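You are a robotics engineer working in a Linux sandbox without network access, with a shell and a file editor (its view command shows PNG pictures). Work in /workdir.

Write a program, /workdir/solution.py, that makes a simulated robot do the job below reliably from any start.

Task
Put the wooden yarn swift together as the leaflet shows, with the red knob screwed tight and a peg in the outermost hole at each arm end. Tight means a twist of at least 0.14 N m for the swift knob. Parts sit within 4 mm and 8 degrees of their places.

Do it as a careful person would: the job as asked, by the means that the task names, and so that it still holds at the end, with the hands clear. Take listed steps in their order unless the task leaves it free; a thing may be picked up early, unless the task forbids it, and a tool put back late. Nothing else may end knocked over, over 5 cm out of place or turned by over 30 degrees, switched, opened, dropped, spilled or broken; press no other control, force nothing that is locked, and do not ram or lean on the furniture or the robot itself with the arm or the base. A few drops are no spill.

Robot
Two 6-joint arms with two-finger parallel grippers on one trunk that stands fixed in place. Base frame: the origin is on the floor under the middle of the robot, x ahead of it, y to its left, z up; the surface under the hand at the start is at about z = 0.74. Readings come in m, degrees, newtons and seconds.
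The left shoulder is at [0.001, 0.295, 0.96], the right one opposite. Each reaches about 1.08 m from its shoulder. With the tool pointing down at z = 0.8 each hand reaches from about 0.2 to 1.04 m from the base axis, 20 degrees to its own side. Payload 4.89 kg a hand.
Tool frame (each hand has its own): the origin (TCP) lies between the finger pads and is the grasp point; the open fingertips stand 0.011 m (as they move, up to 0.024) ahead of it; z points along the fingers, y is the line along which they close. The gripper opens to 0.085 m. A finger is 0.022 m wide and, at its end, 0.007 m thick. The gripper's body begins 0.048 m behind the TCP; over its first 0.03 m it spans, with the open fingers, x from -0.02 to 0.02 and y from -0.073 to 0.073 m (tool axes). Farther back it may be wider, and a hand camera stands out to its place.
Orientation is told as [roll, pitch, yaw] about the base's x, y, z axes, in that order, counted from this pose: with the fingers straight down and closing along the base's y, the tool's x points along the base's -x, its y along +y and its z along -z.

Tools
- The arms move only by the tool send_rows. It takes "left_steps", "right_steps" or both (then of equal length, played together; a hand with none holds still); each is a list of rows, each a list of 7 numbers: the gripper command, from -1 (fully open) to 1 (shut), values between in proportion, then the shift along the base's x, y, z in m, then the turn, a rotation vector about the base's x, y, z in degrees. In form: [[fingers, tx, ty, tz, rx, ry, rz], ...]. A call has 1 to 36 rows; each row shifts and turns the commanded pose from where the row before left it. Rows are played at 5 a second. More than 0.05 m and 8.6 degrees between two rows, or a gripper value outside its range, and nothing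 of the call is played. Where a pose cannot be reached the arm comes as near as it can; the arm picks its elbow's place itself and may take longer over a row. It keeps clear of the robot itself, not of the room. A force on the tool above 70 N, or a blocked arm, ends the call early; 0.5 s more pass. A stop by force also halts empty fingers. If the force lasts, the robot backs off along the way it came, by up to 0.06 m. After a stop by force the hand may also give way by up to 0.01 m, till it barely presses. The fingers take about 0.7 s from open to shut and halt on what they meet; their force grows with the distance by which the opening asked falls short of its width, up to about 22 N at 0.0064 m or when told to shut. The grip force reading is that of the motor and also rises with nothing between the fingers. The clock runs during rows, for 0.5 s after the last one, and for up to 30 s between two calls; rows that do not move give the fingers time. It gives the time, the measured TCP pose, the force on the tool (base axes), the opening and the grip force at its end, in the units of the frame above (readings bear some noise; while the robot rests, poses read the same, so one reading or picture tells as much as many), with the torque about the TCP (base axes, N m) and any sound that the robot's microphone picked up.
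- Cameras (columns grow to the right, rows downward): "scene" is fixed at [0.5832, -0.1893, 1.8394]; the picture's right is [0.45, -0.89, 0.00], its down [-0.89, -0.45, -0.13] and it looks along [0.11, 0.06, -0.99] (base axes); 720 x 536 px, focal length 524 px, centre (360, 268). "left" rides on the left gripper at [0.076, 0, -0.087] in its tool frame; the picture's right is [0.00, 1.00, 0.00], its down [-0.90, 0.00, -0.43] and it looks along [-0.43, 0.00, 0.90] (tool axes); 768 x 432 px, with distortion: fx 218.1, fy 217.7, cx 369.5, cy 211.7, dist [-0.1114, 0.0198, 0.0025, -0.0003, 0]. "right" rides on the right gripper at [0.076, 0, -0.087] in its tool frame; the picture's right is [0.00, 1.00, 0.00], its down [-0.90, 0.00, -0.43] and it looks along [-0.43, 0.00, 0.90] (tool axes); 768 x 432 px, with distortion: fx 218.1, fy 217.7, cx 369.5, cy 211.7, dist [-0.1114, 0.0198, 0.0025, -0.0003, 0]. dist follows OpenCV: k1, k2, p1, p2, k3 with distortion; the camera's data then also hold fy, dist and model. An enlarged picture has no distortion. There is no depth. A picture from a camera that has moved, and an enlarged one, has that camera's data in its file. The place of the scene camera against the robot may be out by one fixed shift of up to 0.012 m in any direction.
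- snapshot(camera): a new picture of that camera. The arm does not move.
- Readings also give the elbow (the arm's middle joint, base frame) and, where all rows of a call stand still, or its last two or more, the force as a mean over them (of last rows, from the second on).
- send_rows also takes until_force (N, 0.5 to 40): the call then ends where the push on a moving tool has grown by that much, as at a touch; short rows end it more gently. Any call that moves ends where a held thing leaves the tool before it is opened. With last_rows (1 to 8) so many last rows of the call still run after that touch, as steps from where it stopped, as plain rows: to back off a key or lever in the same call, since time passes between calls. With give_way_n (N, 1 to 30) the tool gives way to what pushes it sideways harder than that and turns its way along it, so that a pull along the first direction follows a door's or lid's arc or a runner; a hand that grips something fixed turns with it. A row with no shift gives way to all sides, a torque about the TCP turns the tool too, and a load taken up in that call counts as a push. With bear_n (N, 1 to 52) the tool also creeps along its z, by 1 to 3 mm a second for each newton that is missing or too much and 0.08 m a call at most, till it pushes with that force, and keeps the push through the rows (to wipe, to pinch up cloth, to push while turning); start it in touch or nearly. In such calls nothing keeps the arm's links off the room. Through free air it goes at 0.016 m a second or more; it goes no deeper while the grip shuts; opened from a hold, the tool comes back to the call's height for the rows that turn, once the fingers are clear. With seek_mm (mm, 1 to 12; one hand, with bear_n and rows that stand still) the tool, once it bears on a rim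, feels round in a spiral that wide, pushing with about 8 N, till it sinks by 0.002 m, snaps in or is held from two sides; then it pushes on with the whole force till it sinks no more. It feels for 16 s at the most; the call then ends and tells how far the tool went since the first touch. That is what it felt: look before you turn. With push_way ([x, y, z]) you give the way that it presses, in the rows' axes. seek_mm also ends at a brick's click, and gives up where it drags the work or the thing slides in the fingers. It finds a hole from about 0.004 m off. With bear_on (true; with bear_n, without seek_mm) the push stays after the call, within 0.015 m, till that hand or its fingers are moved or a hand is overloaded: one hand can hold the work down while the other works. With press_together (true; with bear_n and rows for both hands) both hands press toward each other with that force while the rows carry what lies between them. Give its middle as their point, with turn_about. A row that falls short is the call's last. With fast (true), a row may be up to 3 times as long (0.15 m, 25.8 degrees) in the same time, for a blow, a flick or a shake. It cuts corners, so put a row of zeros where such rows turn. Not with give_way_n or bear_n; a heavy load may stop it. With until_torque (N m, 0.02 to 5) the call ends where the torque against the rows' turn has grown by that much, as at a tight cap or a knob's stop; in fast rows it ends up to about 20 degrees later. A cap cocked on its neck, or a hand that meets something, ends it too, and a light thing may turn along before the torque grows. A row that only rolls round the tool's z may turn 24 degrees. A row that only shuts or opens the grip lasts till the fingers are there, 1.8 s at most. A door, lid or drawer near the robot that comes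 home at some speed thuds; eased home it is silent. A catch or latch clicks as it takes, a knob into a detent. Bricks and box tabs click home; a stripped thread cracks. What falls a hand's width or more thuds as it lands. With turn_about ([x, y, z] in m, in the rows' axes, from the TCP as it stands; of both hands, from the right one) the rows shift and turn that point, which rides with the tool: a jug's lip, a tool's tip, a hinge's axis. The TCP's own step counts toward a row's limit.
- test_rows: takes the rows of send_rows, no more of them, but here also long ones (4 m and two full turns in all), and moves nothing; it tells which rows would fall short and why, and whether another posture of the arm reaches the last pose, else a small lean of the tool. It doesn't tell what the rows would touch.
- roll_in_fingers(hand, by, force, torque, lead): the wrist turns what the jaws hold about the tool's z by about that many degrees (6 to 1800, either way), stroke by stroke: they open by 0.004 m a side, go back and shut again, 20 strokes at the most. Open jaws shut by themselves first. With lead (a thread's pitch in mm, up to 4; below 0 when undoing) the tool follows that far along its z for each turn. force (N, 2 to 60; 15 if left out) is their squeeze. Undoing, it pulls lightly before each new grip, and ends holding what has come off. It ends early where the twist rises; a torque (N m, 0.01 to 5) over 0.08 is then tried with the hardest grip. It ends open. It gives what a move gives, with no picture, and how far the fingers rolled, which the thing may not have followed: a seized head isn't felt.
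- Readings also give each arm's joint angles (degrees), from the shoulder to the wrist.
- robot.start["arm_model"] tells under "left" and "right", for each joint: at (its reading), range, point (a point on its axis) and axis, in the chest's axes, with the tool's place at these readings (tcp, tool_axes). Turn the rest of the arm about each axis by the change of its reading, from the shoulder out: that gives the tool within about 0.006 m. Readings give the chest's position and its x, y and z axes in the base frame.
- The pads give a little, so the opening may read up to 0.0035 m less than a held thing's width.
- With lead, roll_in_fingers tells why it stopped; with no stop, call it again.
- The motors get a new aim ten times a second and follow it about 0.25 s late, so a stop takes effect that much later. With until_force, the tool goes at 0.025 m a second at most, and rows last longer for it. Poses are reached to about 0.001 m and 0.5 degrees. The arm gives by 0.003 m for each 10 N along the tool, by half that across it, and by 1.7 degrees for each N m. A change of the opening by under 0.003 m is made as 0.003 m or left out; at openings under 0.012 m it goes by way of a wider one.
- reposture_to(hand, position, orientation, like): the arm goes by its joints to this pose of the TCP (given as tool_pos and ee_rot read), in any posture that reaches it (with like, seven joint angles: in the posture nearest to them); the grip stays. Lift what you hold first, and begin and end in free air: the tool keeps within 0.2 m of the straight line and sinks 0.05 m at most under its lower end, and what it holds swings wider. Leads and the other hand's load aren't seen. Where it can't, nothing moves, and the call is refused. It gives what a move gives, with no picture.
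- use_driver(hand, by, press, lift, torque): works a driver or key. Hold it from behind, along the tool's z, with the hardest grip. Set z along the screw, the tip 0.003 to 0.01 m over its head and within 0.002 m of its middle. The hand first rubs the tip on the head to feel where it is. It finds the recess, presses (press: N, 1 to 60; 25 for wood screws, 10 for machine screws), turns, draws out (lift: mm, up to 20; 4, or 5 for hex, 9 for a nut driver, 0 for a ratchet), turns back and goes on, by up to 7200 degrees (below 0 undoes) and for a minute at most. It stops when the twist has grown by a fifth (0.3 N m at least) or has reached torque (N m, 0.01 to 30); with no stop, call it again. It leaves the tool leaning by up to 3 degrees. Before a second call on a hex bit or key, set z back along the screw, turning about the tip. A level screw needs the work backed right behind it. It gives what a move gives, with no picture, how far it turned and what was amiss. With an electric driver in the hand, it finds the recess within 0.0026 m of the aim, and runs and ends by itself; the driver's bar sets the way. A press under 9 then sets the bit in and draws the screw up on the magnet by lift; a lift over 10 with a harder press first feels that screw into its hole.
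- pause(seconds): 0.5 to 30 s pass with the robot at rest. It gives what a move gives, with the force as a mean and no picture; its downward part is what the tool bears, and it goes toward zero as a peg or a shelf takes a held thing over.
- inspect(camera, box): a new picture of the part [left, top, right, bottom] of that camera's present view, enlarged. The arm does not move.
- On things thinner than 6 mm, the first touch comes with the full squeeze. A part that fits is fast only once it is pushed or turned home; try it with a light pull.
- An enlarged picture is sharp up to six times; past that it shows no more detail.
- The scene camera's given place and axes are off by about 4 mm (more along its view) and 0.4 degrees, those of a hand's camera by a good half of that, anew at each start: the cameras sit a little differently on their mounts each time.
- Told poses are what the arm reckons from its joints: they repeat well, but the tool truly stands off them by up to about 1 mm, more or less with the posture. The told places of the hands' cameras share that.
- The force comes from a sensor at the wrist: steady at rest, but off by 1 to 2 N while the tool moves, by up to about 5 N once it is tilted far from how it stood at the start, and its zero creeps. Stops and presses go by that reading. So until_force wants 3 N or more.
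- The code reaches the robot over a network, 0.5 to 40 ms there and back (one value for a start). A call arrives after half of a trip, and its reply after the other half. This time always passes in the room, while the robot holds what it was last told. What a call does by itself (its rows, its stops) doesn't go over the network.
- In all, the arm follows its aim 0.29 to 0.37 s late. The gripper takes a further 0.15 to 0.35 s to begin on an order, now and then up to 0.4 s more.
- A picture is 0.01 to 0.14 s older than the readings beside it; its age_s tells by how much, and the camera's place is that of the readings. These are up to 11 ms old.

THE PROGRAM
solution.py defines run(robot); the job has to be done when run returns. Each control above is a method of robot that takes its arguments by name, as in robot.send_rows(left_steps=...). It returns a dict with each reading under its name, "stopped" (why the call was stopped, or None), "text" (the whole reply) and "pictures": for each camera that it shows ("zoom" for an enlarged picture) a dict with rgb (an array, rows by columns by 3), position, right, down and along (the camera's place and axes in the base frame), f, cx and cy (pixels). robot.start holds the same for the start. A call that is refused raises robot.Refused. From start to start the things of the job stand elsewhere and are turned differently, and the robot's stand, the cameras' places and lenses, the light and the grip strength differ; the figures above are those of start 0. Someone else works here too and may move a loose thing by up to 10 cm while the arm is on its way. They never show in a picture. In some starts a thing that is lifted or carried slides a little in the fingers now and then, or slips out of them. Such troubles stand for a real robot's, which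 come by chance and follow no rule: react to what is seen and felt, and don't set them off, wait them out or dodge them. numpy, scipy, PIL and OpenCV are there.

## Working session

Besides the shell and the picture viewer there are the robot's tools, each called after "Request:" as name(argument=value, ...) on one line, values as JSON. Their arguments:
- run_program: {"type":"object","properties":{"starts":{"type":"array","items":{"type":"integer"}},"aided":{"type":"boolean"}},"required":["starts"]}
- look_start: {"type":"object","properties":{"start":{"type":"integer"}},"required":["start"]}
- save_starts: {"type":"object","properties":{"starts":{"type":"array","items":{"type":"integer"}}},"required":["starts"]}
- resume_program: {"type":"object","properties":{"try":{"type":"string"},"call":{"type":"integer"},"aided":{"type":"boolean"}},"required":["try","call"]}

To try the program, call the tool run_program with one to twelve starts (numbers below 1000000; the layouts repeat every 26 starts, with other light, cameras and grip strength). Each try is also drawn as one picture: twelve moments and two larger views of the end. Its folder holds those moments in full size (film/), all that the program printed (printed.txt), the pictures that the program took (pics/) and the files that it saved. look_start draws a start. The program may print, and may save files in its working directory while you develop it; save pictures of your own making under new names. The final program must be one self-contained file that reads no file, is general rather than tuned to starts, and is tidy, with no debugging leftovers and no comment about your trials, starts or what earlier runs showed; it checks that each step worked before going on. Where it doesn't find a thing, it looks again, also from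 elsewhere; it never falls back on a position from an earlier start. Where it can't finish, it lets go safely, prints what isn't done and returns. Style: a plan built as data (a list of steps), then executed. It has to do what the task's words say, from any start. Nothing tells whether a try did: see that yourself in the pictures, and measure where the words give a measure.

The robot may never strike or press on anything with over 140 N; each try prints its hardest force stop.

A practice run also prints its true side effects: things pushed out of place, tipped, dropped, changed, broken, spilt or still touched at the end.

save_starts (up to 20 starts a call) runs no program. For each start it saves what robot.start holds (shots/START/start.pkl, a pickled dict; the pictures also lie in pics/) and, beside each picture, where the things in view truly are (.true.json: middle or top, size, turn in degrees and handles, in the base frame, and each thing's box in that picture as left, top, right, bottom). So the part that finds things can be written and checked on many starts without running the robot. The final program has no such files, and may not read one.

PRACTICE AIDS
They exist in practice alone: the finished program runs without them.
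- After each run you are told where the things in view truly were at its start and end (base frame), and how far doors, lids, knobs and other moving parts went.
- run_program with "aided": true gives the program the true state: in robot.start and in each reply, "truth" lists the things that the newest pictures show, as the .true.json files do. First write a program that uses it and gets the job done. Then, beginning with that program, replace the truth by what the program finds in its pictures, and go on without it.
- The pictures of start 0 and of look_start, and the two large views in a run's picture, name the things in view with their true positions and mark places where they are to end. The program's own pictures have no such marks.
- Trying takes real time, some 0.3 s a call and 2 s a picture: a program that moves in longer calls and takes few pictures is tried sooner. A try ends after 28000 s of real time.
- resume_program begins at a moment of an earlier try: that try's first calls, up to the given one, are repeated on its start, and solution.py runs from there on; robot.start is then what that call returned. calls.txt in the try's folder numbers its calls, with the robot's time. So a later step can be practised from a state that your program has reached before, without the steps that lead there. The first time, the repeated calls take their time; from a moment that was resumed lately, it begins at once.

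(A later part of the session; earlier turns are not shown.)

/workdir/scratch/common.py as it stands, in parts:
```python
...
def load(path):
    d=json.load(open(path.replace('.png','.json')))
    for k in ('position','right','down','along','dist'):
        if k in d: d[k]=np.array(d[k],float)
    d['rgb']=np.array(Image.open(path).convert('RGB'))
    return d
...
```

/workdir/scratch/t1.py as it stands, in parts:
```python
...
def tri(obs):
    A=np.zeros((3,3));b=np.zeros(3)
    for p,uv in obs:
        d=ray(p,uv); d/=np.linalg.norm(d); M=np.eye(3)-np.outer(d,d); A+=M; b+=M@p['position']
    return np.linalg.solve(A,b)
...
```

View /workdir/scratch/a.png

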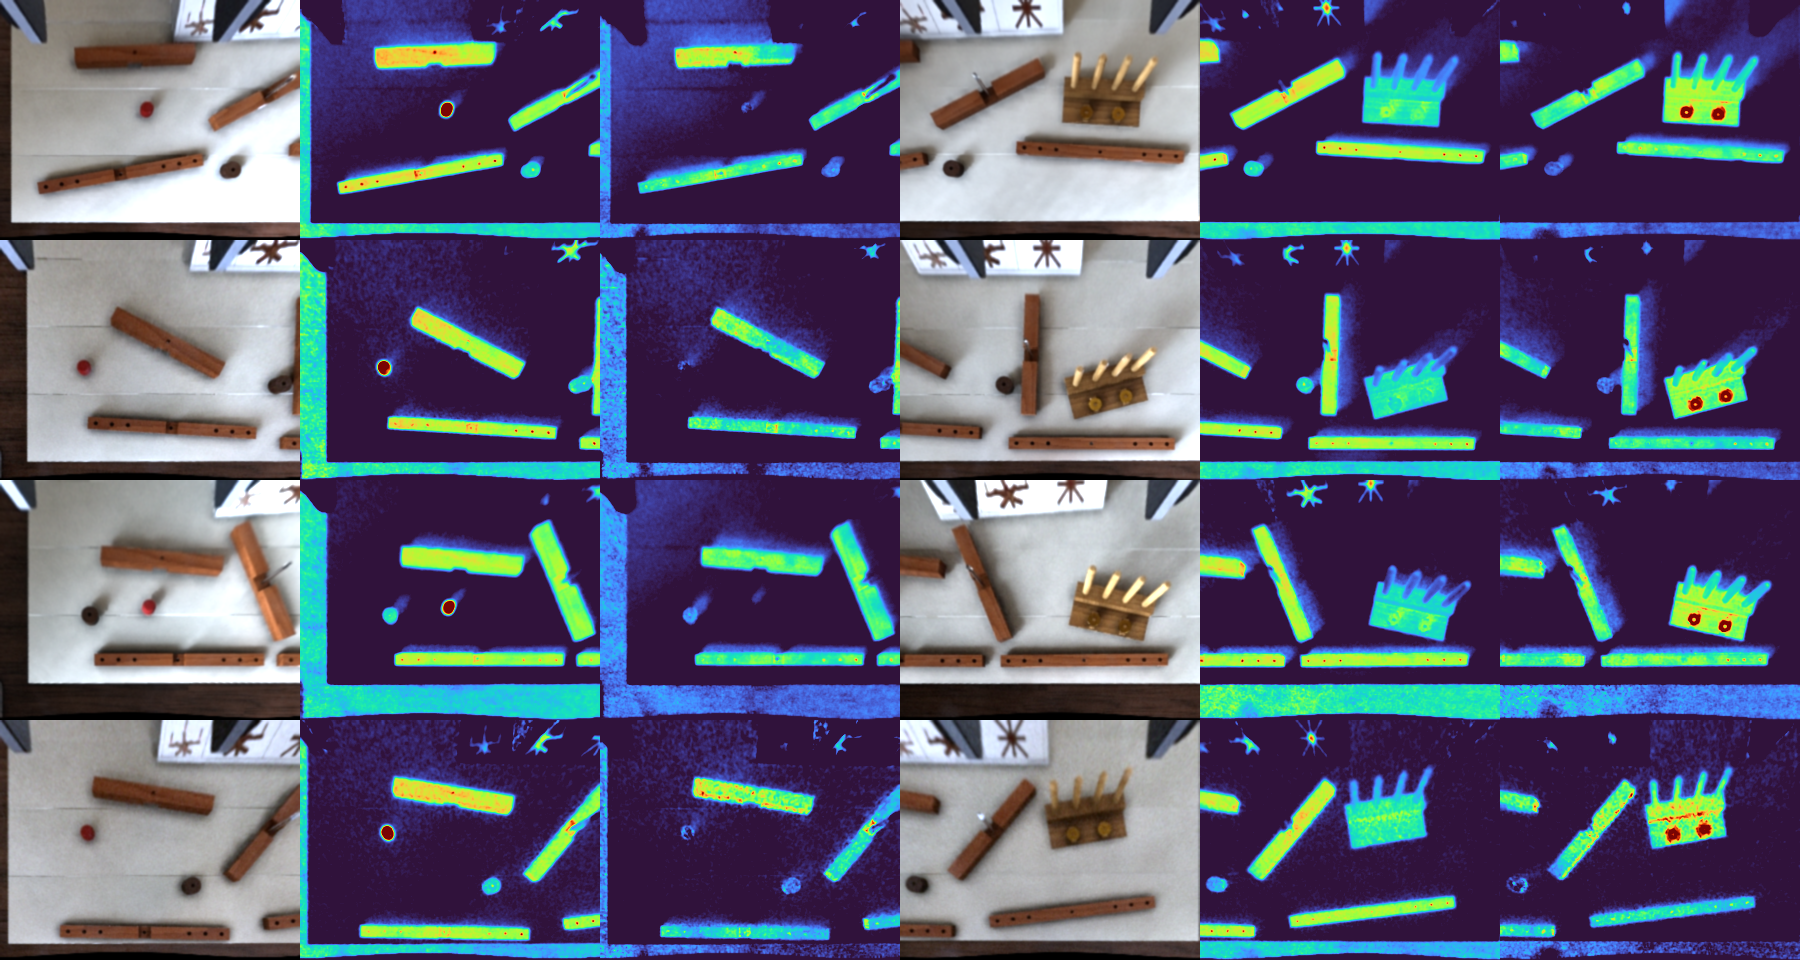

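```bash
cd /workdir; mkdir -p src; cat > src/a_geometry.py <<'E'
"""Put the wooden yarn swift together as its leaflet shows.

The hand cameras find every part by fitting its outline to the picture. A plan (a list of
steps) then builds the swift on a spot that both arms reach. Each step looks, grips, measures
how the part sits in the fingers, feels it into its seat and checks the result.

Lengths are in metres and angles in degrees. A pose is a 4 x 4 matrix in the base frame.
"""
import itertools
from collections import namedtuple

import cv2
import numpy as np
from scipy.optimize import least_squares
from scipy.spatial.transform import Rotation

MM = 0.001
UP = np.array([0.0, 0.0, 1.0])


class Trouble(Exception):
    """A step went wrong in a way that another try may mend."""


class Stuck(Exception):
    """The job cannot be carried further."""


# ---------------------------------------------------------------- poses

def pose_of(position=(0, 0, 0), rotation=None):
    pose = np.eye(4)
    pose[:3, 3] = position
    if rotation is not None:
        pose[:3, :3] = rotation
    return pose


def turn(vector):
    """The rotation matrix of a rotation vector."""
    return Rotation.from_rotvec(np.asarray(vector, float), degrees=True).as_matrix()


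def turn_between(start, end):
    """The rotation vector that takes one rotation matrix to another."""
    return Rotation.from_matrix(end @ start.T).as_rotvec(degrees=True)


def level(x, y, z, yaw=0.0):
    return pose_of((x, y, z), turn(UP * yaw))


def nudge(pose, step):
    """The pose after a shift and a turn (six numbers) in its own axes."""
    return pose @ pose_of(step[:3], turn(step[3:6]))


def shifted(pose, shift):
    return pose_of(shift) @ pose


def inverse(pose):
    return np.linalg.inv(pose)


def apply(pose, points):
    return np.asarray(points, float) @ pose[:3, :3].T + pose[:3, 3]


def unit(vectors):
    return vectors / (np.linalg.norm(vectors, axis=-1, keepdims=True) + 1e-12)


def bearing(vector):
    return np.degrees(np.arctan2(vector[1], vector[0]))


def along(yaw):
    return np.array([np.cos(np.radians(yaw)), np.sin(np.radians(yaw)), 0.0])


def yaw_of(pose):
    return bearing(pose[:3, 0])


def wrap(angle, period=360.0):
    return (angle + period / 2) % period - period / 2


def slant(pose):
    """How far the z axis of a pose stands off the vertical."""
    return np.degrees(np.arccos(np.clip(pose[2, 2], -1, 1)))


def apart(a, b):
    """The level distance between two poses."""
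    return np.linalg.norm(a[:2, 3] - b[:2, 3])


E
cat > src/b_shapes.py <<'E'
# ---------------------------------------------------------------- shapes

# How the colour (log brightness, log red/green, log green/blue) changes on crossing an edge
# outward. ANY takes a change of whatever kind.
ANY, RED, YELLOW, DARK, BRIGHT = range(5)
CHANGE = np.array([[0, 0, 0], [0, -2, 0], [0, 0, -1.5], [0.7, 0, 0], [-1.5, 0, 0]], np.float32)

Edges = namedtuple("Edges", "points tangents outward kinds groups")


def edges_of(points, tangents, outward, kinds, group):
    count = len(points)
    return Edges(points, np.broadcast_to(tangents, (count, 3)), np.broadcast_to(outward, (count, 3)),
                 np.broadcast_to(kinds, count), np.full(count, group, "U8"))


def join(parts):
    return Edges(*(np.concatenate(column) for column in zip(*parts)))


def choose(edges, keep):
    return Edges(*(column[keep] for column in edges))


def line_edge(a, b, outward, kind, group, spacing=4 * MM):
    a, b = np.asarray(a, float), np.asarray(b, float)
    count = max(2, int(np.linalg.norm(b - a) / spacing))
    shares = (np.arange(count) + 0.5) / count
    return edges_of(a + np.outer(shares, b - a), unit(b - a), outward, kind, group)


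def ring(radius):
    """Outward and tangent directions round a level circle."""
    angles = np.linspace(0, 2 * np.pi, int(np.clip(radius / MM * 4, 24, 64)), endpoint=False)
    outward = np.stack([np.cos(angles), np.sin(angles), 0 * angles], 1)
    return outward, np.cross(UP, outward)


def crossing(starts, rays, low, high):
    """The stretch of each ray that lies between the bounds on all the given axes."""
    rays = np.where(np.abs(rays) < 1e-9, 1e-9, rays)
    first, second = (low - starts) / rays, (high - starts) / rays
    return np.minimum(first, second).max(-1), np.maximum(first, second).min(-1)


class Block:
    """A box between two corners."""

    def __init__(self, low, high):
        self.low, self.high = np.array(low) * MM, np.array(high) * MM

    def hides(self, points, eye):
        enter, leave = crossing(points, eye - points, self.low + 0.2 * MM, self.high - 0.2 * MM)
        return np.maximum(enter, 0) < np.minimum(leave, 1)

    def outline(self, eye):
        return []

    def distance(self, points):
        return np.linalg.norm(np.maximum(0, np.maximum(self.low - points, points - self.high)), axis=-1)


class Prism:
    """A profile in the x-z plane (counter-clockwise, a group name for each side), drawn along y."""

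    def __init__(self, profile, groups, width, kind):
        self.profile, self.groups = np.array(profile, float) * MM, groups
        self.half, self.kind = width * MM / 2, kind

    def hides(self, points, eye):
        return np.zeros(len(points), bool)

    def outline(self, eye):
        corners = np.insert(self.profile, 1, 0, axis=1)
        runs = np.roll(corners, -1, 0) - corners
        normals = unit(np.cross(runs, [0, 1, 0])) * -1
        facing = np.einsum("ij,ij->i", normals, eye - corners) > 0
        found = []
        for i, (corner, run, group) in enumerate(zip(corners, runs, self.groups)):
            for side in (np.array([0, 1, 0]), np.array([0, -1, 0])):
                start, side_seen = corner + side * self.half, eye @ side > self.half
                if facing[i] or side_seen:
                    kind = ANY if facing[i] and side_seen else self.kind
                    outward = side if facing[i] else normals[i]
                    found.append(line_edge(start, start + run, outward, kind, group))
            convex = runs[i] @ normals[i - 1] < 0
            both = facing[i] and facing[i - 1]
            if both or (convex and (facing[i] or facing[i - 1])):
                names = {group, self.groups[i - 1]}
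                name = "notch" if "notch" in names else "end"
                kind = ANY if both or name == "notch" else self.kind
                across = np.array([0, self.half, 0])
                outward = normals[i - 1] if facing[i] else normals[i]
                found.append(line_edge(corner - across, corner + across, outward, kind, name, 2.5 * MM))
        return found


class Lathe:
    """A turned body on a vertical axis; the profile lists (radius, height) from the bottom up."""

    def __init__(self, profile, kind, group="body", at=(0, 0, 0), creases=()):
        self.profile, self.at = np.array(profile, float) * MM, np.array(at, float) * MM
        self.kind, self.group, self.creases = kind, group, creases

    def hides(self, points, eye):
        starts, rays = points - self.at, eye - points
        a = np.sum(rays[:, :2] ** 2, 1) + 1e-12
        b = np.sum(starts[:, :2] * rays[:, :2], 1)
        hidden = np.zeros(len(points), bool)
        for (r0, z0), (r1, z1) in zip(self.profile, self.profile[1:]):
            if z1 > z0:
                spread = b * b - a * (np.sum(starts[:, :2] ** 2, 1) - (min(r0, r1) - 0.2 * MM) ** 2)
                root = np.sqrt(np.maximum(spread, 0))
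                enter, leave = crossing(starts[:, 2:], rays[:, 2:], z0 + 0.1 * MM, z1 - 0.1 * MM)
                enter, leave = np.maximum(enter, (-b - root) / a), np.minimum(leave, (-b + root) / a)
                hidden |= (spread > 0) & (np.maximum(enter, 0) < np.minimum(leave, 1))
        return hidden

    def outline(self, eye):
        eye = eye - self.at
        profile = np.vstack([[0, self.profile[0, 1]], self.profile, [0, self.profile[-1, 1]]])
        runs = np.diff(profile, axis=0)
        normals = unit(np.stack([runs[:, 1], -runs[:, 0]], 1))
        found = []
        for i, (radius, height) in enumerate(self.profile):
            outward, tangents = ring(radius)
            points = outward * radius + UP * height
            faces = [outward * n[0] + UP * n[1] for n in normals[i:i + 2]]
            below, above = (np.sum(face * (eye - points), 1) > 0 for face in faces)
            rim = (below != above) & (runs[i + 1] @ normals[i] < 0)
            crease = below & above & (i in self.creases)
            edges = edges_of(points + self.at, tangents, faces[0] + faces[1],
                             np.where(rim, self.kind, ANY), self.group)
            found.append(choose(edges, rim | crease))
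        for (r0, z0), (r1, z1), (nr, nz) in zip(profile, profile[1:], normals):
            cosine = (r0 - nz * (eye[2] - z0) / nr) / np.hypot(*eye[:2]) if z1 - z0 > 2 * MM else 1
            if abs(cosine) < 1:
                for sign in (1, -1):
                    side = along(bearing(eye) + sign * np.degrees(np.arccos(cosine)))
                    found.append(line_edge(self.at + side * r0 + UP * z0, self.at + side * r1 + UP * z1,
                                           side, self.kind, self.group, 1.5 * MM))
        return found


class Hole:
    """The round mouth of a hole in a face that looks up (or down, with way = -1)."""

    def __init__(self, at, diameter, group="hole", kind=DARK, way=1):
        self.at, self.radius = np.array(at, float) * MM, diameter * MM / 2
        self.group, self.kind, self.way = group, kind, way

    def hides(self, points, eye):
        return np.zeros(len(points), bool)

    def outline(self, eye):
        outward, tangents = ring(self.radius)
        edges = edges_of(self.at + outward * self.radius, tangents, outward, self.kind, self.group)
        return [edges] if (eye - self.at)[2] * self.way > 0 else []


class Sheet:
    """A flat sheet that is brighter than what lies round it."""

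    def __init__(self, corners):
        self.corners = np.array(corners, float) * MM

    def hides(self, points, eye):
        return np.zeros(len(points), bool)

    def outline(self, eye):
        middle = self.corners.mean(0)
        return [line_edge(a, b, unit((a + b) / 2 - middle), BRIGHT, "body", 8 * MM)
                for a, b in zip(self.corners[:3], self.corners[1:])]


class Shape:
    """A rigid thing: its pieces, and the size of the upright box round it (x, y, height)."""

    def __init__(self, size, *pieces, round_=False):
        self.size, self.pieces, self.round = np.array(size, float) * MM, pieces, round_
        self.height = self.size[2]

    def hides(self, pose, points, eye):
        back = inverse(pose)
        points, eye = apply(back, points), apply(back, eye)
        return np.any([piece.hides(points, eye) for piece in self.pieces], 0)

    def outline(self, pose, eye):
        """The edges seen from the eye, in the thing's own axes."""
        near = apply(inverse(pose), eye)
        edges = join([edge for piece in self.pieces for edge in piece.outline(near)])
        return choose(edges, ~self.hides(pose, apply(pose, edges.points), eye))


def bar(length, width, height, notch, notch_up, *extras):
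    """A bar along x with a half-lap notch in its middle."""
    end, gap, half = length / 2, notch / 2, height / 2
    if notch_up:
        profile = [(-end, 0), (end, 0), (end, height), (gap, height), (gap, half), (-gap, half),
                   (-gap, height), (-end, height)]
        groups = ["side", "end", "side", "notch", "notch", "notch", "side", "end"]
    else:
        profile = [(-end, 0), (-gap, 0), (-gap, half), (gap, half), (gap, 0), (end, 0),
                   (end, height), (-end, height)]
        groups = ["side", "notch", "notch", "notch", "side", "end", "side", "end"]
    web = (0, half) if notch_up else (half, height)
    return Shape((length, width, height), Prism(profile, groups, width, RED),
                 Block((-end, -width / 2, 0), (-gap, width / 2, height)),
                 Block((gap, -width / 2, 0), (end, width / 2, height)),
                 Block((-gap - 1, -width / 2, web[0]), (gap + 1, width / 2, web[1])), *extras)


def peg_holes():
    return [Hole((side * x, 0, 18), 11, "sockets") for side in (1, -1) for x in (110, 150, 190)]


# The kit, in millimetres. Each thing has its origin in the middle of its underside.
PIN_TOP = 83 * MM
PIN = Lathe([(4, 12), (4, 82), (3, 83)], ANY, "pin", creases=(2,))
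FOOT_WITH_PIN = bar(300, 35, 24, 37, True, PIN)
CROSS_FOOT = bar(300, 35, 24, 37, False, Hole((0, 0, 24), 9))
LOWER_ARM = bar(420, 30, 18, 31, True, Hole((0, 0, 9), 9), *peg_holes())
UPPER_ARM = bar(420, 30, 18, 31, False, Hole((0, 0, 18), 9), *peg_holes())
SPACER = Shape((42, 42, 22), Lathe([(21, 0), (21, 22)], RED, creases=(1,)), Hole((0, 0, 22), 9), round_=True)
WASHER = Shape((32, 32, 3), Lathe([(16, 0), (16, 3)], YELLOW), Hole((0, 0, 3), 9, kind=ANY), round_=True)
KNOB = Shape((34, 34, 26), Lathe([(10.5, 0), (10.5, 5), (17, 5), (17, 21), (13, 26)], RED, creases=(4,)),
             round_=True)
PEG_PROFILE = [(3.9, 0), (4.8, 2.3), (4.8, 16), (8, 16), (8, 86), (7, 90), (8.5, 96), (5.5, 102)]
PEG = Shape((16, 16, 102), Lathe(PEG_PROFILE, ANY), round_=True)
RACK = Shape((104, 200, 22),
             Prism([(-52, 0), (52, 0), (52, 22), (12, 22), (12, 4), (-52, 4)],
                   ["side", "end", "side", "notch", "side", "end"], 200, YELLOW),
             Block((-52, -100, 0), (52, 100, 4)), Block((12, -100, 0), (52, 100, 22)))
LEAFLET = Shape((10, 420, 270), Sheet([(148, 210, 265), (0, 210, 8), (0, -210, 8), (148, -210, 265)]))


E
cat > src/c_vision.py <<'E'
# ---------------------------------------------------------------- pictures

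class View:
    """One picture, with the camera's true pose and the things that may block its sight."""

    def __init__(self, picture, mount=np.eye(4), blockers=()):
        axes = np.stack([picture["right"], picture["down"], picture["along"]], 1)
        self.told = pose_of(picture["position"], Rotation.from_matrix(axes).as_matrix())
        self.pose, self.blockers = self.told @ mount, list(blockers)
        self.focal = np.array([picture["f"], picture.get("fy", picture["f"])])
        self.centre = np.array([picture["cx"], picture["cy"]])
        self.distortion = picture.get("dist")
        self.rgb = np.asarray(picture["rgb"], np.float32)
        self.size = np.array(self.rgb.shape[1::-1])
        self.smoothed = {}

    @property
    def eye(self):
        return self.pose[:3, 3]

    def project(self, points, camera=None):
        seen = apply(inverse(self.pose if camera is None else camera), points)
        depth = np.maximum(seen[..., 2], 1e-3)
        x, y = seen[..., 0] / depth, seen[..., 1] / depth
        if self.distortion is not None:
            k1, k2, p1, p2, k3 = self.distortion
            r2 = x * x + y * y
            gain = 1 + r2 * (k1 + r2 * (k2 + r2 * k3))
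            x, y = (x * gain + 2 * p1 * x * y + p2 * (r2 + 2 * x * x),
                    y * gain + p1 * (r2 + 2 * y * y) + 2 * p2 * x * y)
        return np.stack([x, y], -1) * self.focal + self.centre

    def pixel_size(self, point):
        return max(apply(inverse(self.pose), point)[2], 0.03) / self.focal[0]

    def shows(self, points, others=()):
        pixels = self.project(points)
        shown = np.all((pixels > 3) & (pixels < self.size - 4), -1)
        for shape, pose in [*self.blockers, *others]:
            shown &= ~shape.hides(pose, points, self.eye)
        return shown

    def sample(self, pixels, blur):
        """The colours at the pixels, smoothed over about so many pixels."""
        blur = round(2 * max(blur, 0.5)) / 2
        if blur not in self.smoothed:
            self.smoothed[blur] = cv2.GaussianBlur(self.rgb, (0, 0), blur)
        flat = pixels.reshape(-1, 2).astype(np.float32)
        padded = np.pad(flat, ((0, -len(flat) % 1024), (0, 0))).reshape(-1, 1024, 2)
        colours = cv2.remap(self.smoothed[blur], padded, None, cv2.INTER_LINEAR, borderMode=cv2.BORDER_REPLICATE)
        return colours.reshape(-1, 3)[:len(flat)].reshape(*pixels.shape[:-1], 3)

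    def edges(self, shape, pose, others=()):
        """The edges of a thing that this picture shows, with their pixels and outward normals."""
        edges = shape.outline(pose, self.eye)
        edges = choose(edges, self.shows(apply(pose, edges.points), others))
        pixels = self.project(apply(pose, edges.points))
        ahead, outside = (self.project(apply(pose, edges.points + way * 0.1 * MM)) - pixels
                          for way in (edges.tangents, edges.outward))
        normals = unit(ahead[:, ::-1] * [1, -1])
        return edges, pixels, normals * np.where(np.sum(normals * outside, 1) < 0, -1, 1)[:, None]


def hues(rgb):
    """Log brightness, log red/green and log green/blue; light and shade hardly change the last two."""
    logs = np.log(rgb + 8)
    return np.stack([logs.mean(-1), logs[..., 0] - logs[..., 1], logs[..., 1] - logs[..., 2]], -1)


def contrast(inner, outer, kinds):
    """How well the colours on the two sides of edges suit their kinds, from 0 to 1."""
    step = hues(outer) - hues(inner)
    strength = np.where(kinds == ANY, np.linalg.norm(step * [1, 2, 2], axis=-1) * 0.8,
                        np.maximum(np.sum(step * CHANGE[kinds], -1), 0))
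    return strength / (strength + 0.3)


def group_weights(edges):
    """Weights that keep long edges from outvoting small features."""
    _, index, counts = np.unique(edges.groups, return_inverse=True, return_counts=True)
    weights = counts[index] ** -0.5
    return weights / weights.sum()


def search(view, shape, pose, reach, turn_reach=0.0, others=()):
    """The best match among poses shifted in the thing's own x and y and turned about its z."""
    edges, _, normals = view.edges(shape, pose, others)
    if len(edges.points) < 12:
        return pose
    pick = np.linspace(0, len(normals) - 1, min(len(normals), 260)).astype(int)
    edges, normals = choose(edges, pick), normals[pick]
    weights, pixel = group_weights(edges), view.pixel_size(pose[:3, 3])
    reach = np.broadcast_to(reach, 2)
    step = max(pixel, reach.max() / 14)
    width = max(1.2, step / pixel)
    turn_step = np.degrees(1.5 * step / np.linalg.norm(edges.points[:, :2], axis=1).max())
    xs, ys = (np.linspace(-r, r, 2 * int(np.ceil(r / step)) + 1) for r in reach)
    shifts = np.array([(x, y, 0) for x in xs for y in ys])
    best = (-1.0, pose)
    for yaw in np.linspace(-turn_reach, turn_reach, 2 * int(np.ceil(turn_reach / turn_step)) + 1):
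        pixels = view.project(apply(pose, edges.points @ turn(UP * yaw).T + shifts[:, None]))
        scores = contrast(view.sample(pixels - width * normals, 0.6 * width),
                          view.sample(pixels + width * normals, 0.6 * width), edges.kinds) @ weights
        if scores.max() > best[0]:
            best = (scores.max(), pose @ level(*shifts[scores.argmax()], yaw))
    return best[1]


Matches = namedtuple("Matches", "edges normals pixels offsets strengths")


def match(view, shape, pose, window, others=(), sharp=False):
    """For each edge point, the picture's edge within so many pixels along its normal."""
    edges, pixels, normals = view.edges(shape, pose, others)
    offsets = np.linspace(-window, window, 21)
    width = max(1.2, window / 4)
    tangents = normals[:, None, ::-1] * [1, -1]
    line = pixels[:, None] + offsets[:, None] * normals[:, None]
    inner, outer = (np.mean([view.sample(line + side * width * normals[:, None] + t * tangents, 0.6 * width)
                             for t in (-1.5, 0, 1.5)], 0) for side in (-1, 1))
    suited = contrast(inner, outer, edges.kinds[:, None])
    response = np.linalg.norm(outer - inner, axis=-1) if sharp else suited / (1 - suited)
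    best = np.argmax(response * np.exp(-0.3 * (offsets / window) ** 2), 1)
    rows, inside = np.arange(len(best)), np.clip(best, 1, len(offsets) - 2)
    before, peak, after = (response[rows, inside + k] for k in (-1, 0, 1))
    vertex = np.clip(0.5 * (before - after) / np.minimum(before - 2 * peak + after, -1e-6), -1, 1)
    found = offsets[inside] + vertex * (offsets[1] - offsets[0])
    return Matches(edges, normals, pixels + found[:, None] * normals, found, suited[rows, best] * (best == inside))


def misfit(view, matches, pose, camera=None):
    """Weighted distances in pixels between a thing's edges and their matches."""
    gaps = np.sum((view.project(apply(pose, matches.edges.points), camera) - matches.pixels) * matches.normals, 1)
    soft = gaps / (1 + (gaps / 1.5) ** 2) ** 0.4
    return soft * matches.strengths * np.sqrt(40 * group_weights(matches.edges))


def windows(view, pose, play):
    """Ever narrower search windows in pixels, from the play of a first guess down."""
    widest = max(4.0, play / view.pixel_size(pose[:3, 3]))
    return list(zip(np.geomspace(widest, 3.0, 4), [False] * 4)) + [(3.0, True), (2.5, True)]


Fit = namedtuple("Fit", "pose score marks")


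def marks_of(views, shape, pose, others=()):
    """The share of edge points that the pictures confirm, in all and for each group of edges."""
    hits, groups = [], []
    for view in views:
        slack = max(1.2, 0.35 * MM / view.pixel_size(pose[:3, 3]))
        found = match(view, shape, pose, 2.5 * slack, others)
        hits.append((np.abs(found.offsets) < slack) * np.clip(found.strengths / 0.25, 0, 1) ** 2)
        groups.append(found.edges.groups)
    hits, groups = np.concatenate(hits), np.concatenate(groups)
    marks = {str(name): hits[groups == name].mean() for name in set(groups) if np.sum(groups == name) >= 8}
    return Fit(pose, float(np.mean(list(marks.values()))) if marks else 0.0, marks)


def refine(views, shape, guess, spread, play=2 * MM, others=(), prior=None):
    """Fit a pose to the pictures. It may leave the prior by about the spread (shifts in mm, turns)."""
    prior = guess if prior is None else prior
    scale = np.array(spread, float) * [MM, MM, MM, 1, 1, 1]
    free = scale > 0
    offset = inverse(prior) @ guess
    start = np.concatenate([offset[:3, 3], turn_between(np.eye(3), offset[:3, :3])])
    values = start[free] / scale[free]

    def placed(numbers):
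        step = np.zeros(6)
        step[free] = numbers * scale[free]
        return nudge(prior, step)

    for stage in zip(*(windows(view, guess, play) for view in views)):
        found = [(view, match(view, shape, placed(values), window, others, sharp))
                 for view, (window, sharp) in zip(views, stage)]
        found = [(view, matches) for view, matches in found if len(matches.pixels) >= 8]
        if not found:
            return Fit(guess, 0.0, {})
        values = least_squares(
            lambda v: np.concatenate([misfit(view, matches, placed(v)) for view, matches in found] + [v]),
            values, max_nfev=8).x
    return marks_of(views, shape, placed(values), others)


E
cat > scratch/dev.py <<'E'
import sys,glob,json,time,pickle
import numpy as np
from PIL import Image
for f in sorted(glob.glob('/workdir/src/*.py')): exec(compile(open(f).read(),f,'exec'))
np.set_printoptions(precision=2,suppress=True,linewidth=170)
def pic(path):
    d=json.load(open(path.replace('.png','.json')))
    for k in ('position','right','down','along','dist'):
        if k in d: d[k]=np.array(d[k],float)
    d['rgb']=np.array(Image.open(path).convert('RGB')); return d
def draw(view,items,others=(),scale=1):
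    im=cv2.resize(view.rgb.astype(np.uint8),None,fx=scale,fy=scale,interpolation=cv2.INTER_CUBIC)
    col=[(255,255,0),(0,255,0),(0,255,255),(255,0,255),(0,128,255)]
    for sh,pose in items:
        e,px,n=view.edges(sh,pose,others)
        for p,q,k in zip(px,n,e.kinds):
            p=(p+0.5)*scale-0.5
            cv2.line(im,tuple((p*16).astype(int)),tuple(((p+q*3)*16).astype(int)),col[k],1,cv2.LINE_AA,4)
    return im
def sheet(ims,cols,out):
    h=max(i.shape[0] for i in ims); w=max(i.shape[1] for i in ims)
    W=np.zeros((h*((len(ims)+cols-1)//cols),w*cols,3),np.uint8)
    for k,i in enumerate(ims): W[k//cols*h:k//cols*h+i.shape[0],k%cols*w:k%cols*w+i.shape[1]]=i
    Image.fromarray(W).save(out)
def show(f): return f"{f.pose[:3,3]*1000} yaw {yaw_of(f.pose):.2f} slant {slant(f.pose):.2f} score {f.score:.2f} "+' '.join(f'{k}:{v:.2f}' for k,v in sorted(f.marks.items()))
E
cat > scratch/t2.py <<'E'
exec(open('/workdir/scratch/dev.py').read())
eL=nudge(np.eye(4),[-0.2128e-3,3.051e-3,-0.3626e-3,*np.degrees([2.3778e-3,3.5263e-3,4.1784e-3])])
eR=nudge(np.eye(4),[1.6084e-3,0.116e-3,1.3867e-3,*np.degrees([-0.6146e-3,0.0605e-3,1.4104e-3])])
def V(r,n,e): return View(pic(f'runs/00{r}_start0/pics/{n:03d}_zoom.png'),e)
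Z=0.7404
rack=level(0.7679-0.032*0.987,-0.4506-0.032*0.1608,Z,9.25)
tests=[('pinbar',FOOT_WITH_PIN,level(0.779,-0.135,Z,74),[V(5,n,eR) for n in (9,13,18,23,27,32,36,41)]),
('knob',KNOB,level(0.733,0.058,Z),[V(6,n,eL) for n in (3,7,10,14)]),
('spacer',SPACER,level(0.917,-0.094,Z),[V(6,n,eR) for n in (84,88,91,95)]),
('arm',LOWER_ARM,level(0.631,0.097,Z,96),[V(6,n,eL) for n in (19,22,26,30,34,38,42,46)]),
('washer',WASHER,level(0.703,-0.419,Z+0.014),[V(6,n,eR) for n in (52,56,60,64)]),
('peg',PEG,level(0.765,-0.425,Z+0.006),[V(6,n,eR) for n in (68,72,76,80)]),
('rack',RACK,rack,[V(6,n,eR) for n in (68,72,76,80)]),]
if __name__=='__main__':
  ims=[]
  for name,sh,g,vs in tests:
    tn=0 if sh.round else 3
    for v in vs:
        t=time.time(); p=search(v,sh,g,0.006,tn); t1=time.time()
        f=refine([v],sh,p,(5,5,5,0,0,tn))
        print(name,show(f),f'{t1-t:.2f} {time.time()-t1:.2f}')
    f=refine(vs,sh,f.pose,(5,5,5,0,0,tn)); print('  ALL',show(f))
    ims+=[draw(vs[-1],[(sh,f.pose)])]
  ims.append(draw(tests[0][3][0],[(FOOT_WITH_PIN,level(0.7774,-0.1364,Z,75.5))]))
  sheet(ims,2,'scratch/a.png')
E
python3 scratch/t2.py
```

```text
pinbar [ 777.7  -136.41  740.4 ] yaw 75.29 slant 0.00 score 0.68 notch:0.79 pin:0.62 side:0.65 0.47 0.04
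pinbar [ 777.61 -136.25  739.52] yaw 75.82 slant 0.00 score 0.74 notch:0.68 pin:0.90 side:0.63 0.45 0.06
pinbar [ 777.7  -136.41  740.4 ] yaw 75.29 slant 0.00 score 0.78 notch:0.75 pin:0.83 side:0.77 0.44 0.04
pinbar [ 777.29 -136.29  740.4 ] yaw 75.00 slant 0.00 score 0.66 notch:0.62 pin:0.68 side:0.68 0.41 0.04
pinbar [ 777.17 -136.71  740.4 ] yaw 75.00 slant 0.00 score 0.73 notch:0.71 pin:0.88 side:0.59 0.37 0.03
pinbar [ 777.29 -136.29  740.4 ] yaw 75.50 slant 0.00 score 0.71 notch:0.73 pin:0.86 side:0.54 0.39 0.03
pinbar [ 777.7  -136.41  740.4 ] yaw 75.50 slant 0.00 score 0.93 notch:0.89 pin:0.91 side:0.98 0.43 0.03
pinbar [ 777.7  -136.41  740.4 ] yaw 75.36 slant 0.00 score 0.83 notch:0.72 pin:0.76 side:1.00 0.58 0.04
  ALL [ 777.7  -136.41  740.4 ] yaw 75.36 slant 0.00 score 0.68 notch:0.72 pin:0.56 side:0.75
knob [731.72  60.06 738.89] yaw 0.00 slant 0.00 score 0.90 body:0.90 0.02 0.04
knob [731.    60.48 739.35] yaw 0.00 slant 0.00 score 0.93 body:0.93 0.03 0.04
knob [730.16  60.32 739.48] yaw 0.00 slant 0.00 score 0.93 body:0.93 0.03 0.04
knob [730.58  59.89 740.84] yaw 0.00 slant 0.00 score 0.75 body:0.75 0.02 0.04
  ALL [730.92  59.94 740.69] yaw 0.00 slant 0.00 score 0.77 body:0.77
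spacer [920.24 -96.41 738.8 ] yaw 0.00 slant 0.00 score 0.85 body:0.69 hole:1.00 0.03 0.04
spacer [920.69 -94.68 738.16] yaw 0.00 slant 0.00 score 0.90 body:0.81 hole:1.00 0.03 0.04
spacer [921.39 -98.93 736.27] yaw 0.00 slant 0.00 score 0.88 body:0.80 hole:0.96 0.02 0.05
spacer [921.64 -96.28 739.67] yaw 0.00 slant 0.00 score 0.97 body:0.93 hole:1.00 0.02 0.05
  ALL [919.36 -96.39 740.61] yaw 0.00 slant 0.00 score 0.74 body:0.47 hole:1.00
arm [629.88  99.47 740.4 ] yaw 96.00 slant 0.00 score 0.76 hole:0.67 notch:0.60 side:1.00 0.22 0.04
arm [629.83  99.89 740.4 ] yaw 96.00 slant 0.00 score 0.89 hole:0.88 notch:0.79 side:1.00 0.09 0.03
arm [629.45  99.42 740.4 ] yaw 96.00 slant 0.00 score 0.83 hole:1.00 notch:0.64 side:0.86 0.13 0.03
arm [630.73  99.56 740.4 ] yaw 95.50 slant 0.00 score 0.83 hole:0.96 notch:0.53 side:1.00 0.22 0.03
arm [630.73  99.56 740.4 ] yaw 95.83 slant 0.00 score 0.77 end:0.75 side:0.64 sockets:0.92 0.82 0.03
arm [630.26  99.94 740.4 ] yaw 96.00 slant 0.00 score 0.56 side:0.50 sockets:0.62 0.43 0.03
arm [630.73  99.56 740.4 ] yaw 95.83 slant 0.00 score 0.92 end:1.00 side:0.96 sockets:0.79 0.45 0.03
arm [633.29  99.83 740.4 ] yaw 95.50 slant 0.00 score 0.74 end:0.44 side:1.00 sockets:0.78 0.79 0.03
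  ALL [633.29  99.83 740.4 ] yaw 95.50 slant 0.00 score 0.34 end:0.68 hole:0.06 notch:0.42 side:0.24 sockets:0.32
washer [ 701.35 -421.53  752.43] yaw 0.00 slant 0.00 score 0.82 body:0.72 hole:0.92 0.01 0.03
washer [ 700.82 -420.07  750.52] yaw 0.00 slant 0.00 score 0.90 body:0.84 hole:0.96 0.01 0.04
washer [ 700.51 -423.07  749.82] yaw 0.00 slant 0.00 score 0.85 body:0.87 hole:0.83 0.02 0.03
washer [ 704.45 -421.62  752.88] yaw 0.00 slant 0.00 score 0.99 body:0.97 hole:1.00 0.01 0.04
  ALL [ 702.12 -421.48  754.02] yaw 0.00 slant 0.00 score 0.43 body:0.48 hole:0.39
peg [ 763.81 -426.32  748.2 ] yaw 0.00 slant 0.00 score 0.86 body:0.86 0.03 0.04
peg [ 764.5  -426.12  747.79] yaw 0.00 slant 0.00 score 0.82 body:0.82 0.02 0.04
peg [ 763.98 -426.09  745.34] yaw 0.00 slant 0.00 score 0.93 body:0.93 0.02 0.04
peg [ 764.46 -426.03  747.31] yaw 0.00 slant 0.00 score 0.77 body:0.77 0.03 0.04
  ALL [ 764.14 -426.16  747.37] yaw 0.00 slant 0.00 score 0.78 body:0.78
rack [ 736.81 -456.1   740.4 ] yaw 9.25 slant 0.00 score 0.71 end:0.50 notch:0.99 side:0.64 0.64 0.03
rack [ 736.88 -456.52  740.4 ] yaw 9.25 slant 0.00 score 0.77 end:0.59 notch:0.89 side:0.82 0.57 0.02
rack [ 736.67 -455.25  740.4 ] yaw 9.25 slant 0.00 score 0.84 end:0.80 notch:0.86 side:0.85 0.54 0.02
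rack [ 737.23 -456.03  740.4 ] yaw 9.25 slant 0.00 score 0.72 end:0.68 notch:0.96 side:0.52 0.62 0.03
  ALL [ 737.23 -456.03  740.4 ] yaw 9.25 slant 0.00 score 0.59 end:0.48 notch:0.67 side:0.61
```

View /workdir/scratch/a.png

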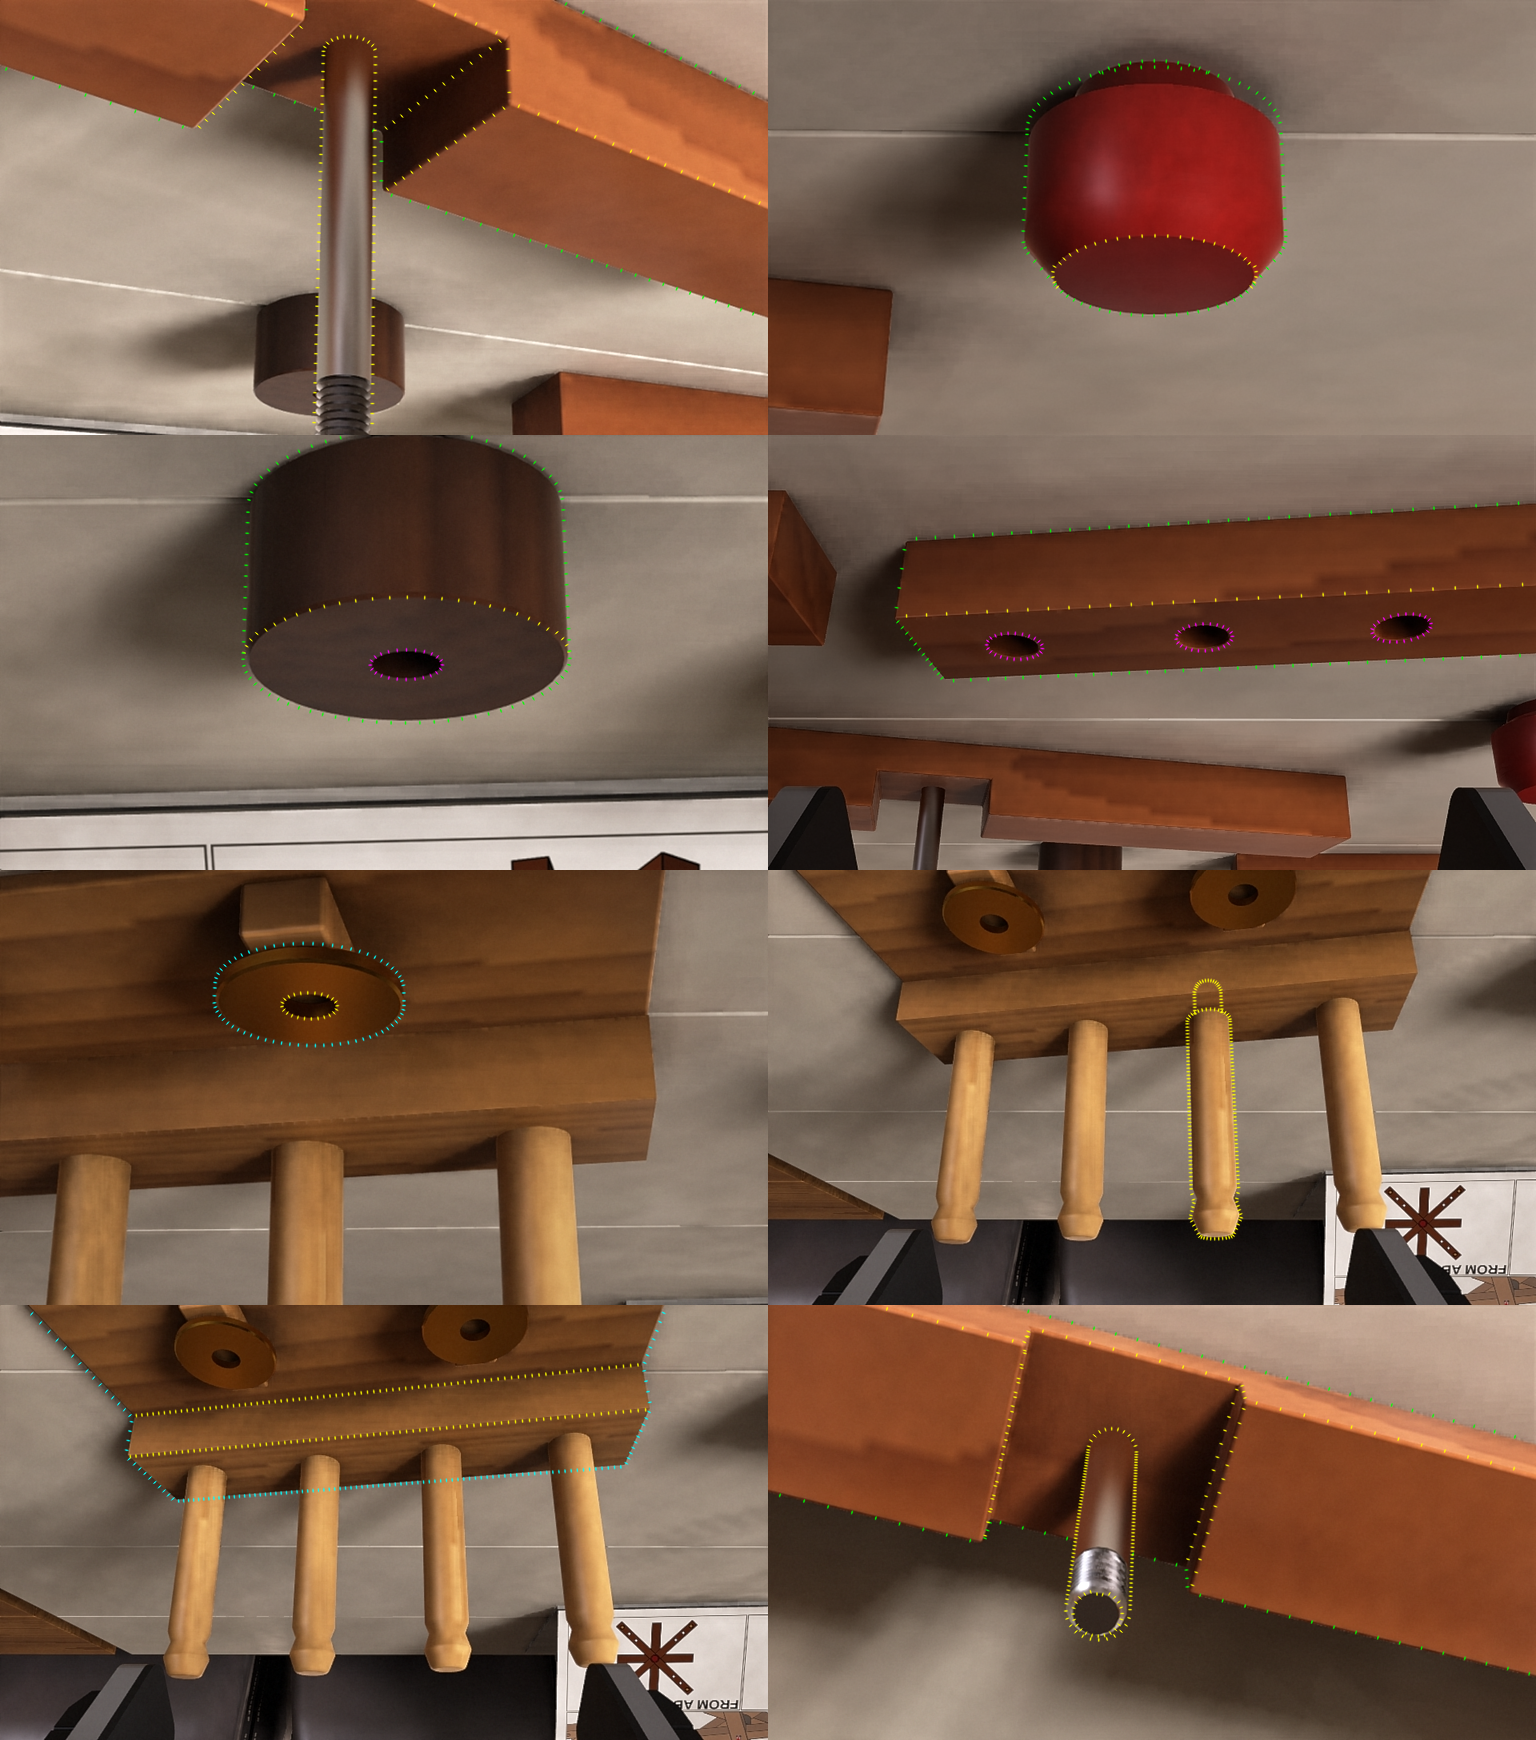

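```bash
cd /workdir; python3 - <<'E'
import re
s=open('src/c_vision.py').read()
old=s[s.index('def misfit('):s.index('def windows(')]
new='''def misfit(view, matches, pose, camera=None):
    """The distances in pixels between a thing's edges and their matches."""
    return np.sum((view.project(apply(pose, matches.edges.points), camera) - matches.pixels) * matches.normals, 1)


def solve(gaps, values, all_matches, window):
    """Robust Gauss-Newton: shrink gaps(values), with a unit prior that draws the values to zero."""
    trust = np.concatenate([40 * m.strengths ** 2 * group_weights(m.edges) for m in all_matches])
    for softness in np.geomspace(window, window / 3, 5):
        now = gaps(values)
        slopes = np.stack([(gaps(values + step) - now) / 1e-3 for step in np.eye(len(values)) * 1e-3], 1)
        weighted = slopes.T * trust / (1 + (now / softness) ** 2) ** 2
        values = values - np.linalg.solve(weighted @ slopes + np.eye(len(values)), weighted @ now + values)
    return values


'''
s=s.replace(old,new)
old=s[s.index('        values = least_squares('):s.index('    return marks_of(views, shape, placed')]
s=s.replace(old,'''        values = solve(lambda v: np.concatenate([misfit(view, matches, placed(v)) for view, matches in found]),
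                       values, [matches for _, matches in found], max(window for window, _ in stage))
''')
open('src/c_vision.py','w').write(s)
s=open('src/a_geometry.py').read().replace('from scipy.optimize import least_squares\n','')
open('src/a_geometry.py','w').write(s)
E
cat > scratch/t3.py <<'E'
__name__='x'
exec(open('/workdir/scratch/t2.py').read())
T={t[0]:t for t in tests}
def dims(name,make,p0,start,vs=None,spread=(3,3,3,0,0,1),others=()):
    vs=vs or T[name][3]; p0=np.array(p0,float); n=len(p0); x=np.zeros(n+6); sc=np.array(spread)*[MM,MM,MM,1,1,1]
    for win,sharp in ((10,0),(6,0),(4,0),(3,1),(3,1),(2.5,1)):
        sh=make(*(p0+x[6:])); pose=nudge(start,x[:6]*sc)
        ms=[match(v,sh,pose,win,others,sharp) for v in vs]
        # edge motion per parameter, by nearest neighbours of the changed outline
        D=[]
        for v,m in zip(vs,ms):
            cols=[]
            for k in range(n):
                q=p0+x[6:]; q[k]+=0.01
                e,px,nn=v.edges(make(*q),pose,others); base=v.project(apply(pose,m.edges.points))
                j=np.linalg.norm(m.edges.points[:,None]-e.points[None],axis=2).argmin(1)
                d=np.sum((px[j]-base)*m.normals,1)/0.01; d[np.abs(d)>40]=0; cols.append(d)
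            D.append(np.stack(cols,1))
        x0=x.copy()
        x=solve(lambda y: np.concatenate([misfit(v,m,nudge(start,y[:6]*sc))+d@(y[6:]-x0[6:]) for v,m,d in zip(vs,ms,D)]),x,ms,win)
    sh=make(*(p0+x[6:])); pose=nudge(start,x[:6]*sc)
    print(name,p0+x[6:],show(marks_of(vs,sh,pose,others)))
    for v in vs: print('    ',(refine([v],sh,pose,(5,5,5,0,0,0 if sh.round else 2),others=others).pose[:3,3]-pose[:3,3])*1000)
    return sh,pose,vs
R=[]
R+=[dims('pinbar',lambda w,h,n,r,t,rt,c:bar(300,w,h,n,True,Lathe([(r,12),(r,t-c),(rt,t)],ANY,'pin',creases=(2,))),[35,24,37,4,83,3,1],level(0.7774,-0.1364,Z,75.5))]
R+=[dims('arm',lambda w,h,n,d,e,l:bar(l,w,h,n,True,Hole((0,0,h/2),d),*[Hole((-x,0,h),e,'sockets') for x in (110,150,190)]),[30,18,31,9,11,420],level(0.6295,0.0994,Z,96.2))]
R+=[dims('spacer',lambda r,h,d,c:Shape((42,42,22),Lathe([(r-c,0),(r,c),(r,h-c),(r-c,h)],RED,creases=(3,)),Hole((0,0,h),d),round_=True),[21,22,9,0.5],level(0.9193,-0.0964,Z))]
R+=[dims('knob',lambda a,b,b2,r,c,t,h:Shape((34,34,26),Lathe([(a,0),(a,b),(r,b2),(r,c),(t,h)],RED,creases=(4,)),round_=True),[10.5,6.5,7.5,17,21,13,26],level(0.7309,0.05995,Z),vs=T['knob'][3])]
R+=[dims('washer',lambda r,h,d,c:Shape((32,32,3),Lathe([(r-c,0),(r,c),(r,h-c),(r-c,h)],YELLOW),Hole((0,0,h),d,kind=ANY),round_=True),[15.8,3,9,0.3],level(0.7007,-0.4213,Z+0.0142))]
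R+=[dims('peg',lambda r,z1,r2,z2,r3,z3,r4,h:Shape((16,16,102),Lathe([(r,16),(r,z1),(r2,z2),(r3,z3),(r4,h)],ANY),round_=True),[8,86,7,90,8.3,96,5.5,102],level(0.7639,-0.4261,Z+0.006),spread=(3,3,1,1,1,0))]
sheet([draw(vs[-1],[(sh,p)]) for sh,p,vs in R[2:]],2,'scratch/a.png')
E
python3 scratch/t3.py
```

```text
pinbar [34.81 23.99 36.79  3.98 82.8   2.95  1.91] [ 777.38 -136.53  740.6 ] yaw 75.27 slant 0.00 score 0.75 notch:0.72 pin:0.89 side:0.64
     [ 0.22 -0.07 -0.4 ]
     [-0.03  0.03 -0.08]
     [ 0.12  0.13 -0.03]
     [-0.08 -0.08 -0.28]
     [-0.04  0.15  0.48]
     [0.05 0.33 0.53]
     [-0.17  0.01  0.11]
     [-0.04 -0.02  0.04]
arm [ 29.51  18.23  30.83   9.34  10.61 419.28] [629.56  99.5  740.82] yaw 96.20 slant 0.00 score 0.79 end:0.78 hole:0.90 notch:0.80 side:0.58 sockets:0.88
     [-0.33 -0.02  0.24]
     [ 0.13 -0.06  0.32]
     [-0.07 -0.06  0.04]
     [ 1.89  0.07 -1.15]
     [ 0.88  0.08 -0.5 ]
     [ 0.4   0.49 -1.35]
     [ 0.15 -0.06 -0.34]
     [ 3.01  0.14 -0.26]
spacer [20.81 21.95  9.06  0.33] [919.31 -96.33 740.69] yaw 0.00 slant 0.00 score 0.94 body:0.88 hole:1.00
     [-0.04 -0.11  0.03]
     [ 0.21  0.17 -0.2 ]
     [ 0.14 -0.24 -0.63]
     [ 0.04 -0.02 -0.02]
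knob [10.72  6.5   7.16 16.94 21.1  12.94 26.11] [730.87  59.95 740.68] yaw 0.00 slant 0.00 score 0.96 body:0.96
     [-0.1   0.02  0.17]
     [ 0.14  0.02 -0.32]
     [-0.19  0.16 -0.09]
     [-0.08 -0.05  0.04]
washer [15.7   3.07  9.04  0.22] [ 700.71 -421.32  754.67] yaw 0.00 slant 0.00 score 0.88 body:0.90 hole:0.86
     [-0.37 -0.03  1.22]
     [ 0.21  0.42 -0.96]
     [-0.08 -0.16 -0.4 ]
     [ 0.07  0.   -0.04]
peg [  8.01  85.93   6.67  89.97   8.35  95.82   5.92 102.48] [ 764.07 -426.21  746.75] yaw -0.00 slant 0.04 score 0.85 body:0.85
     [-0.24 -0.15  0.39]
     [0.44 0.25 0.01]
     [-0.12  0.16 -0.38]
     [0.03 0.11 0.03]
```

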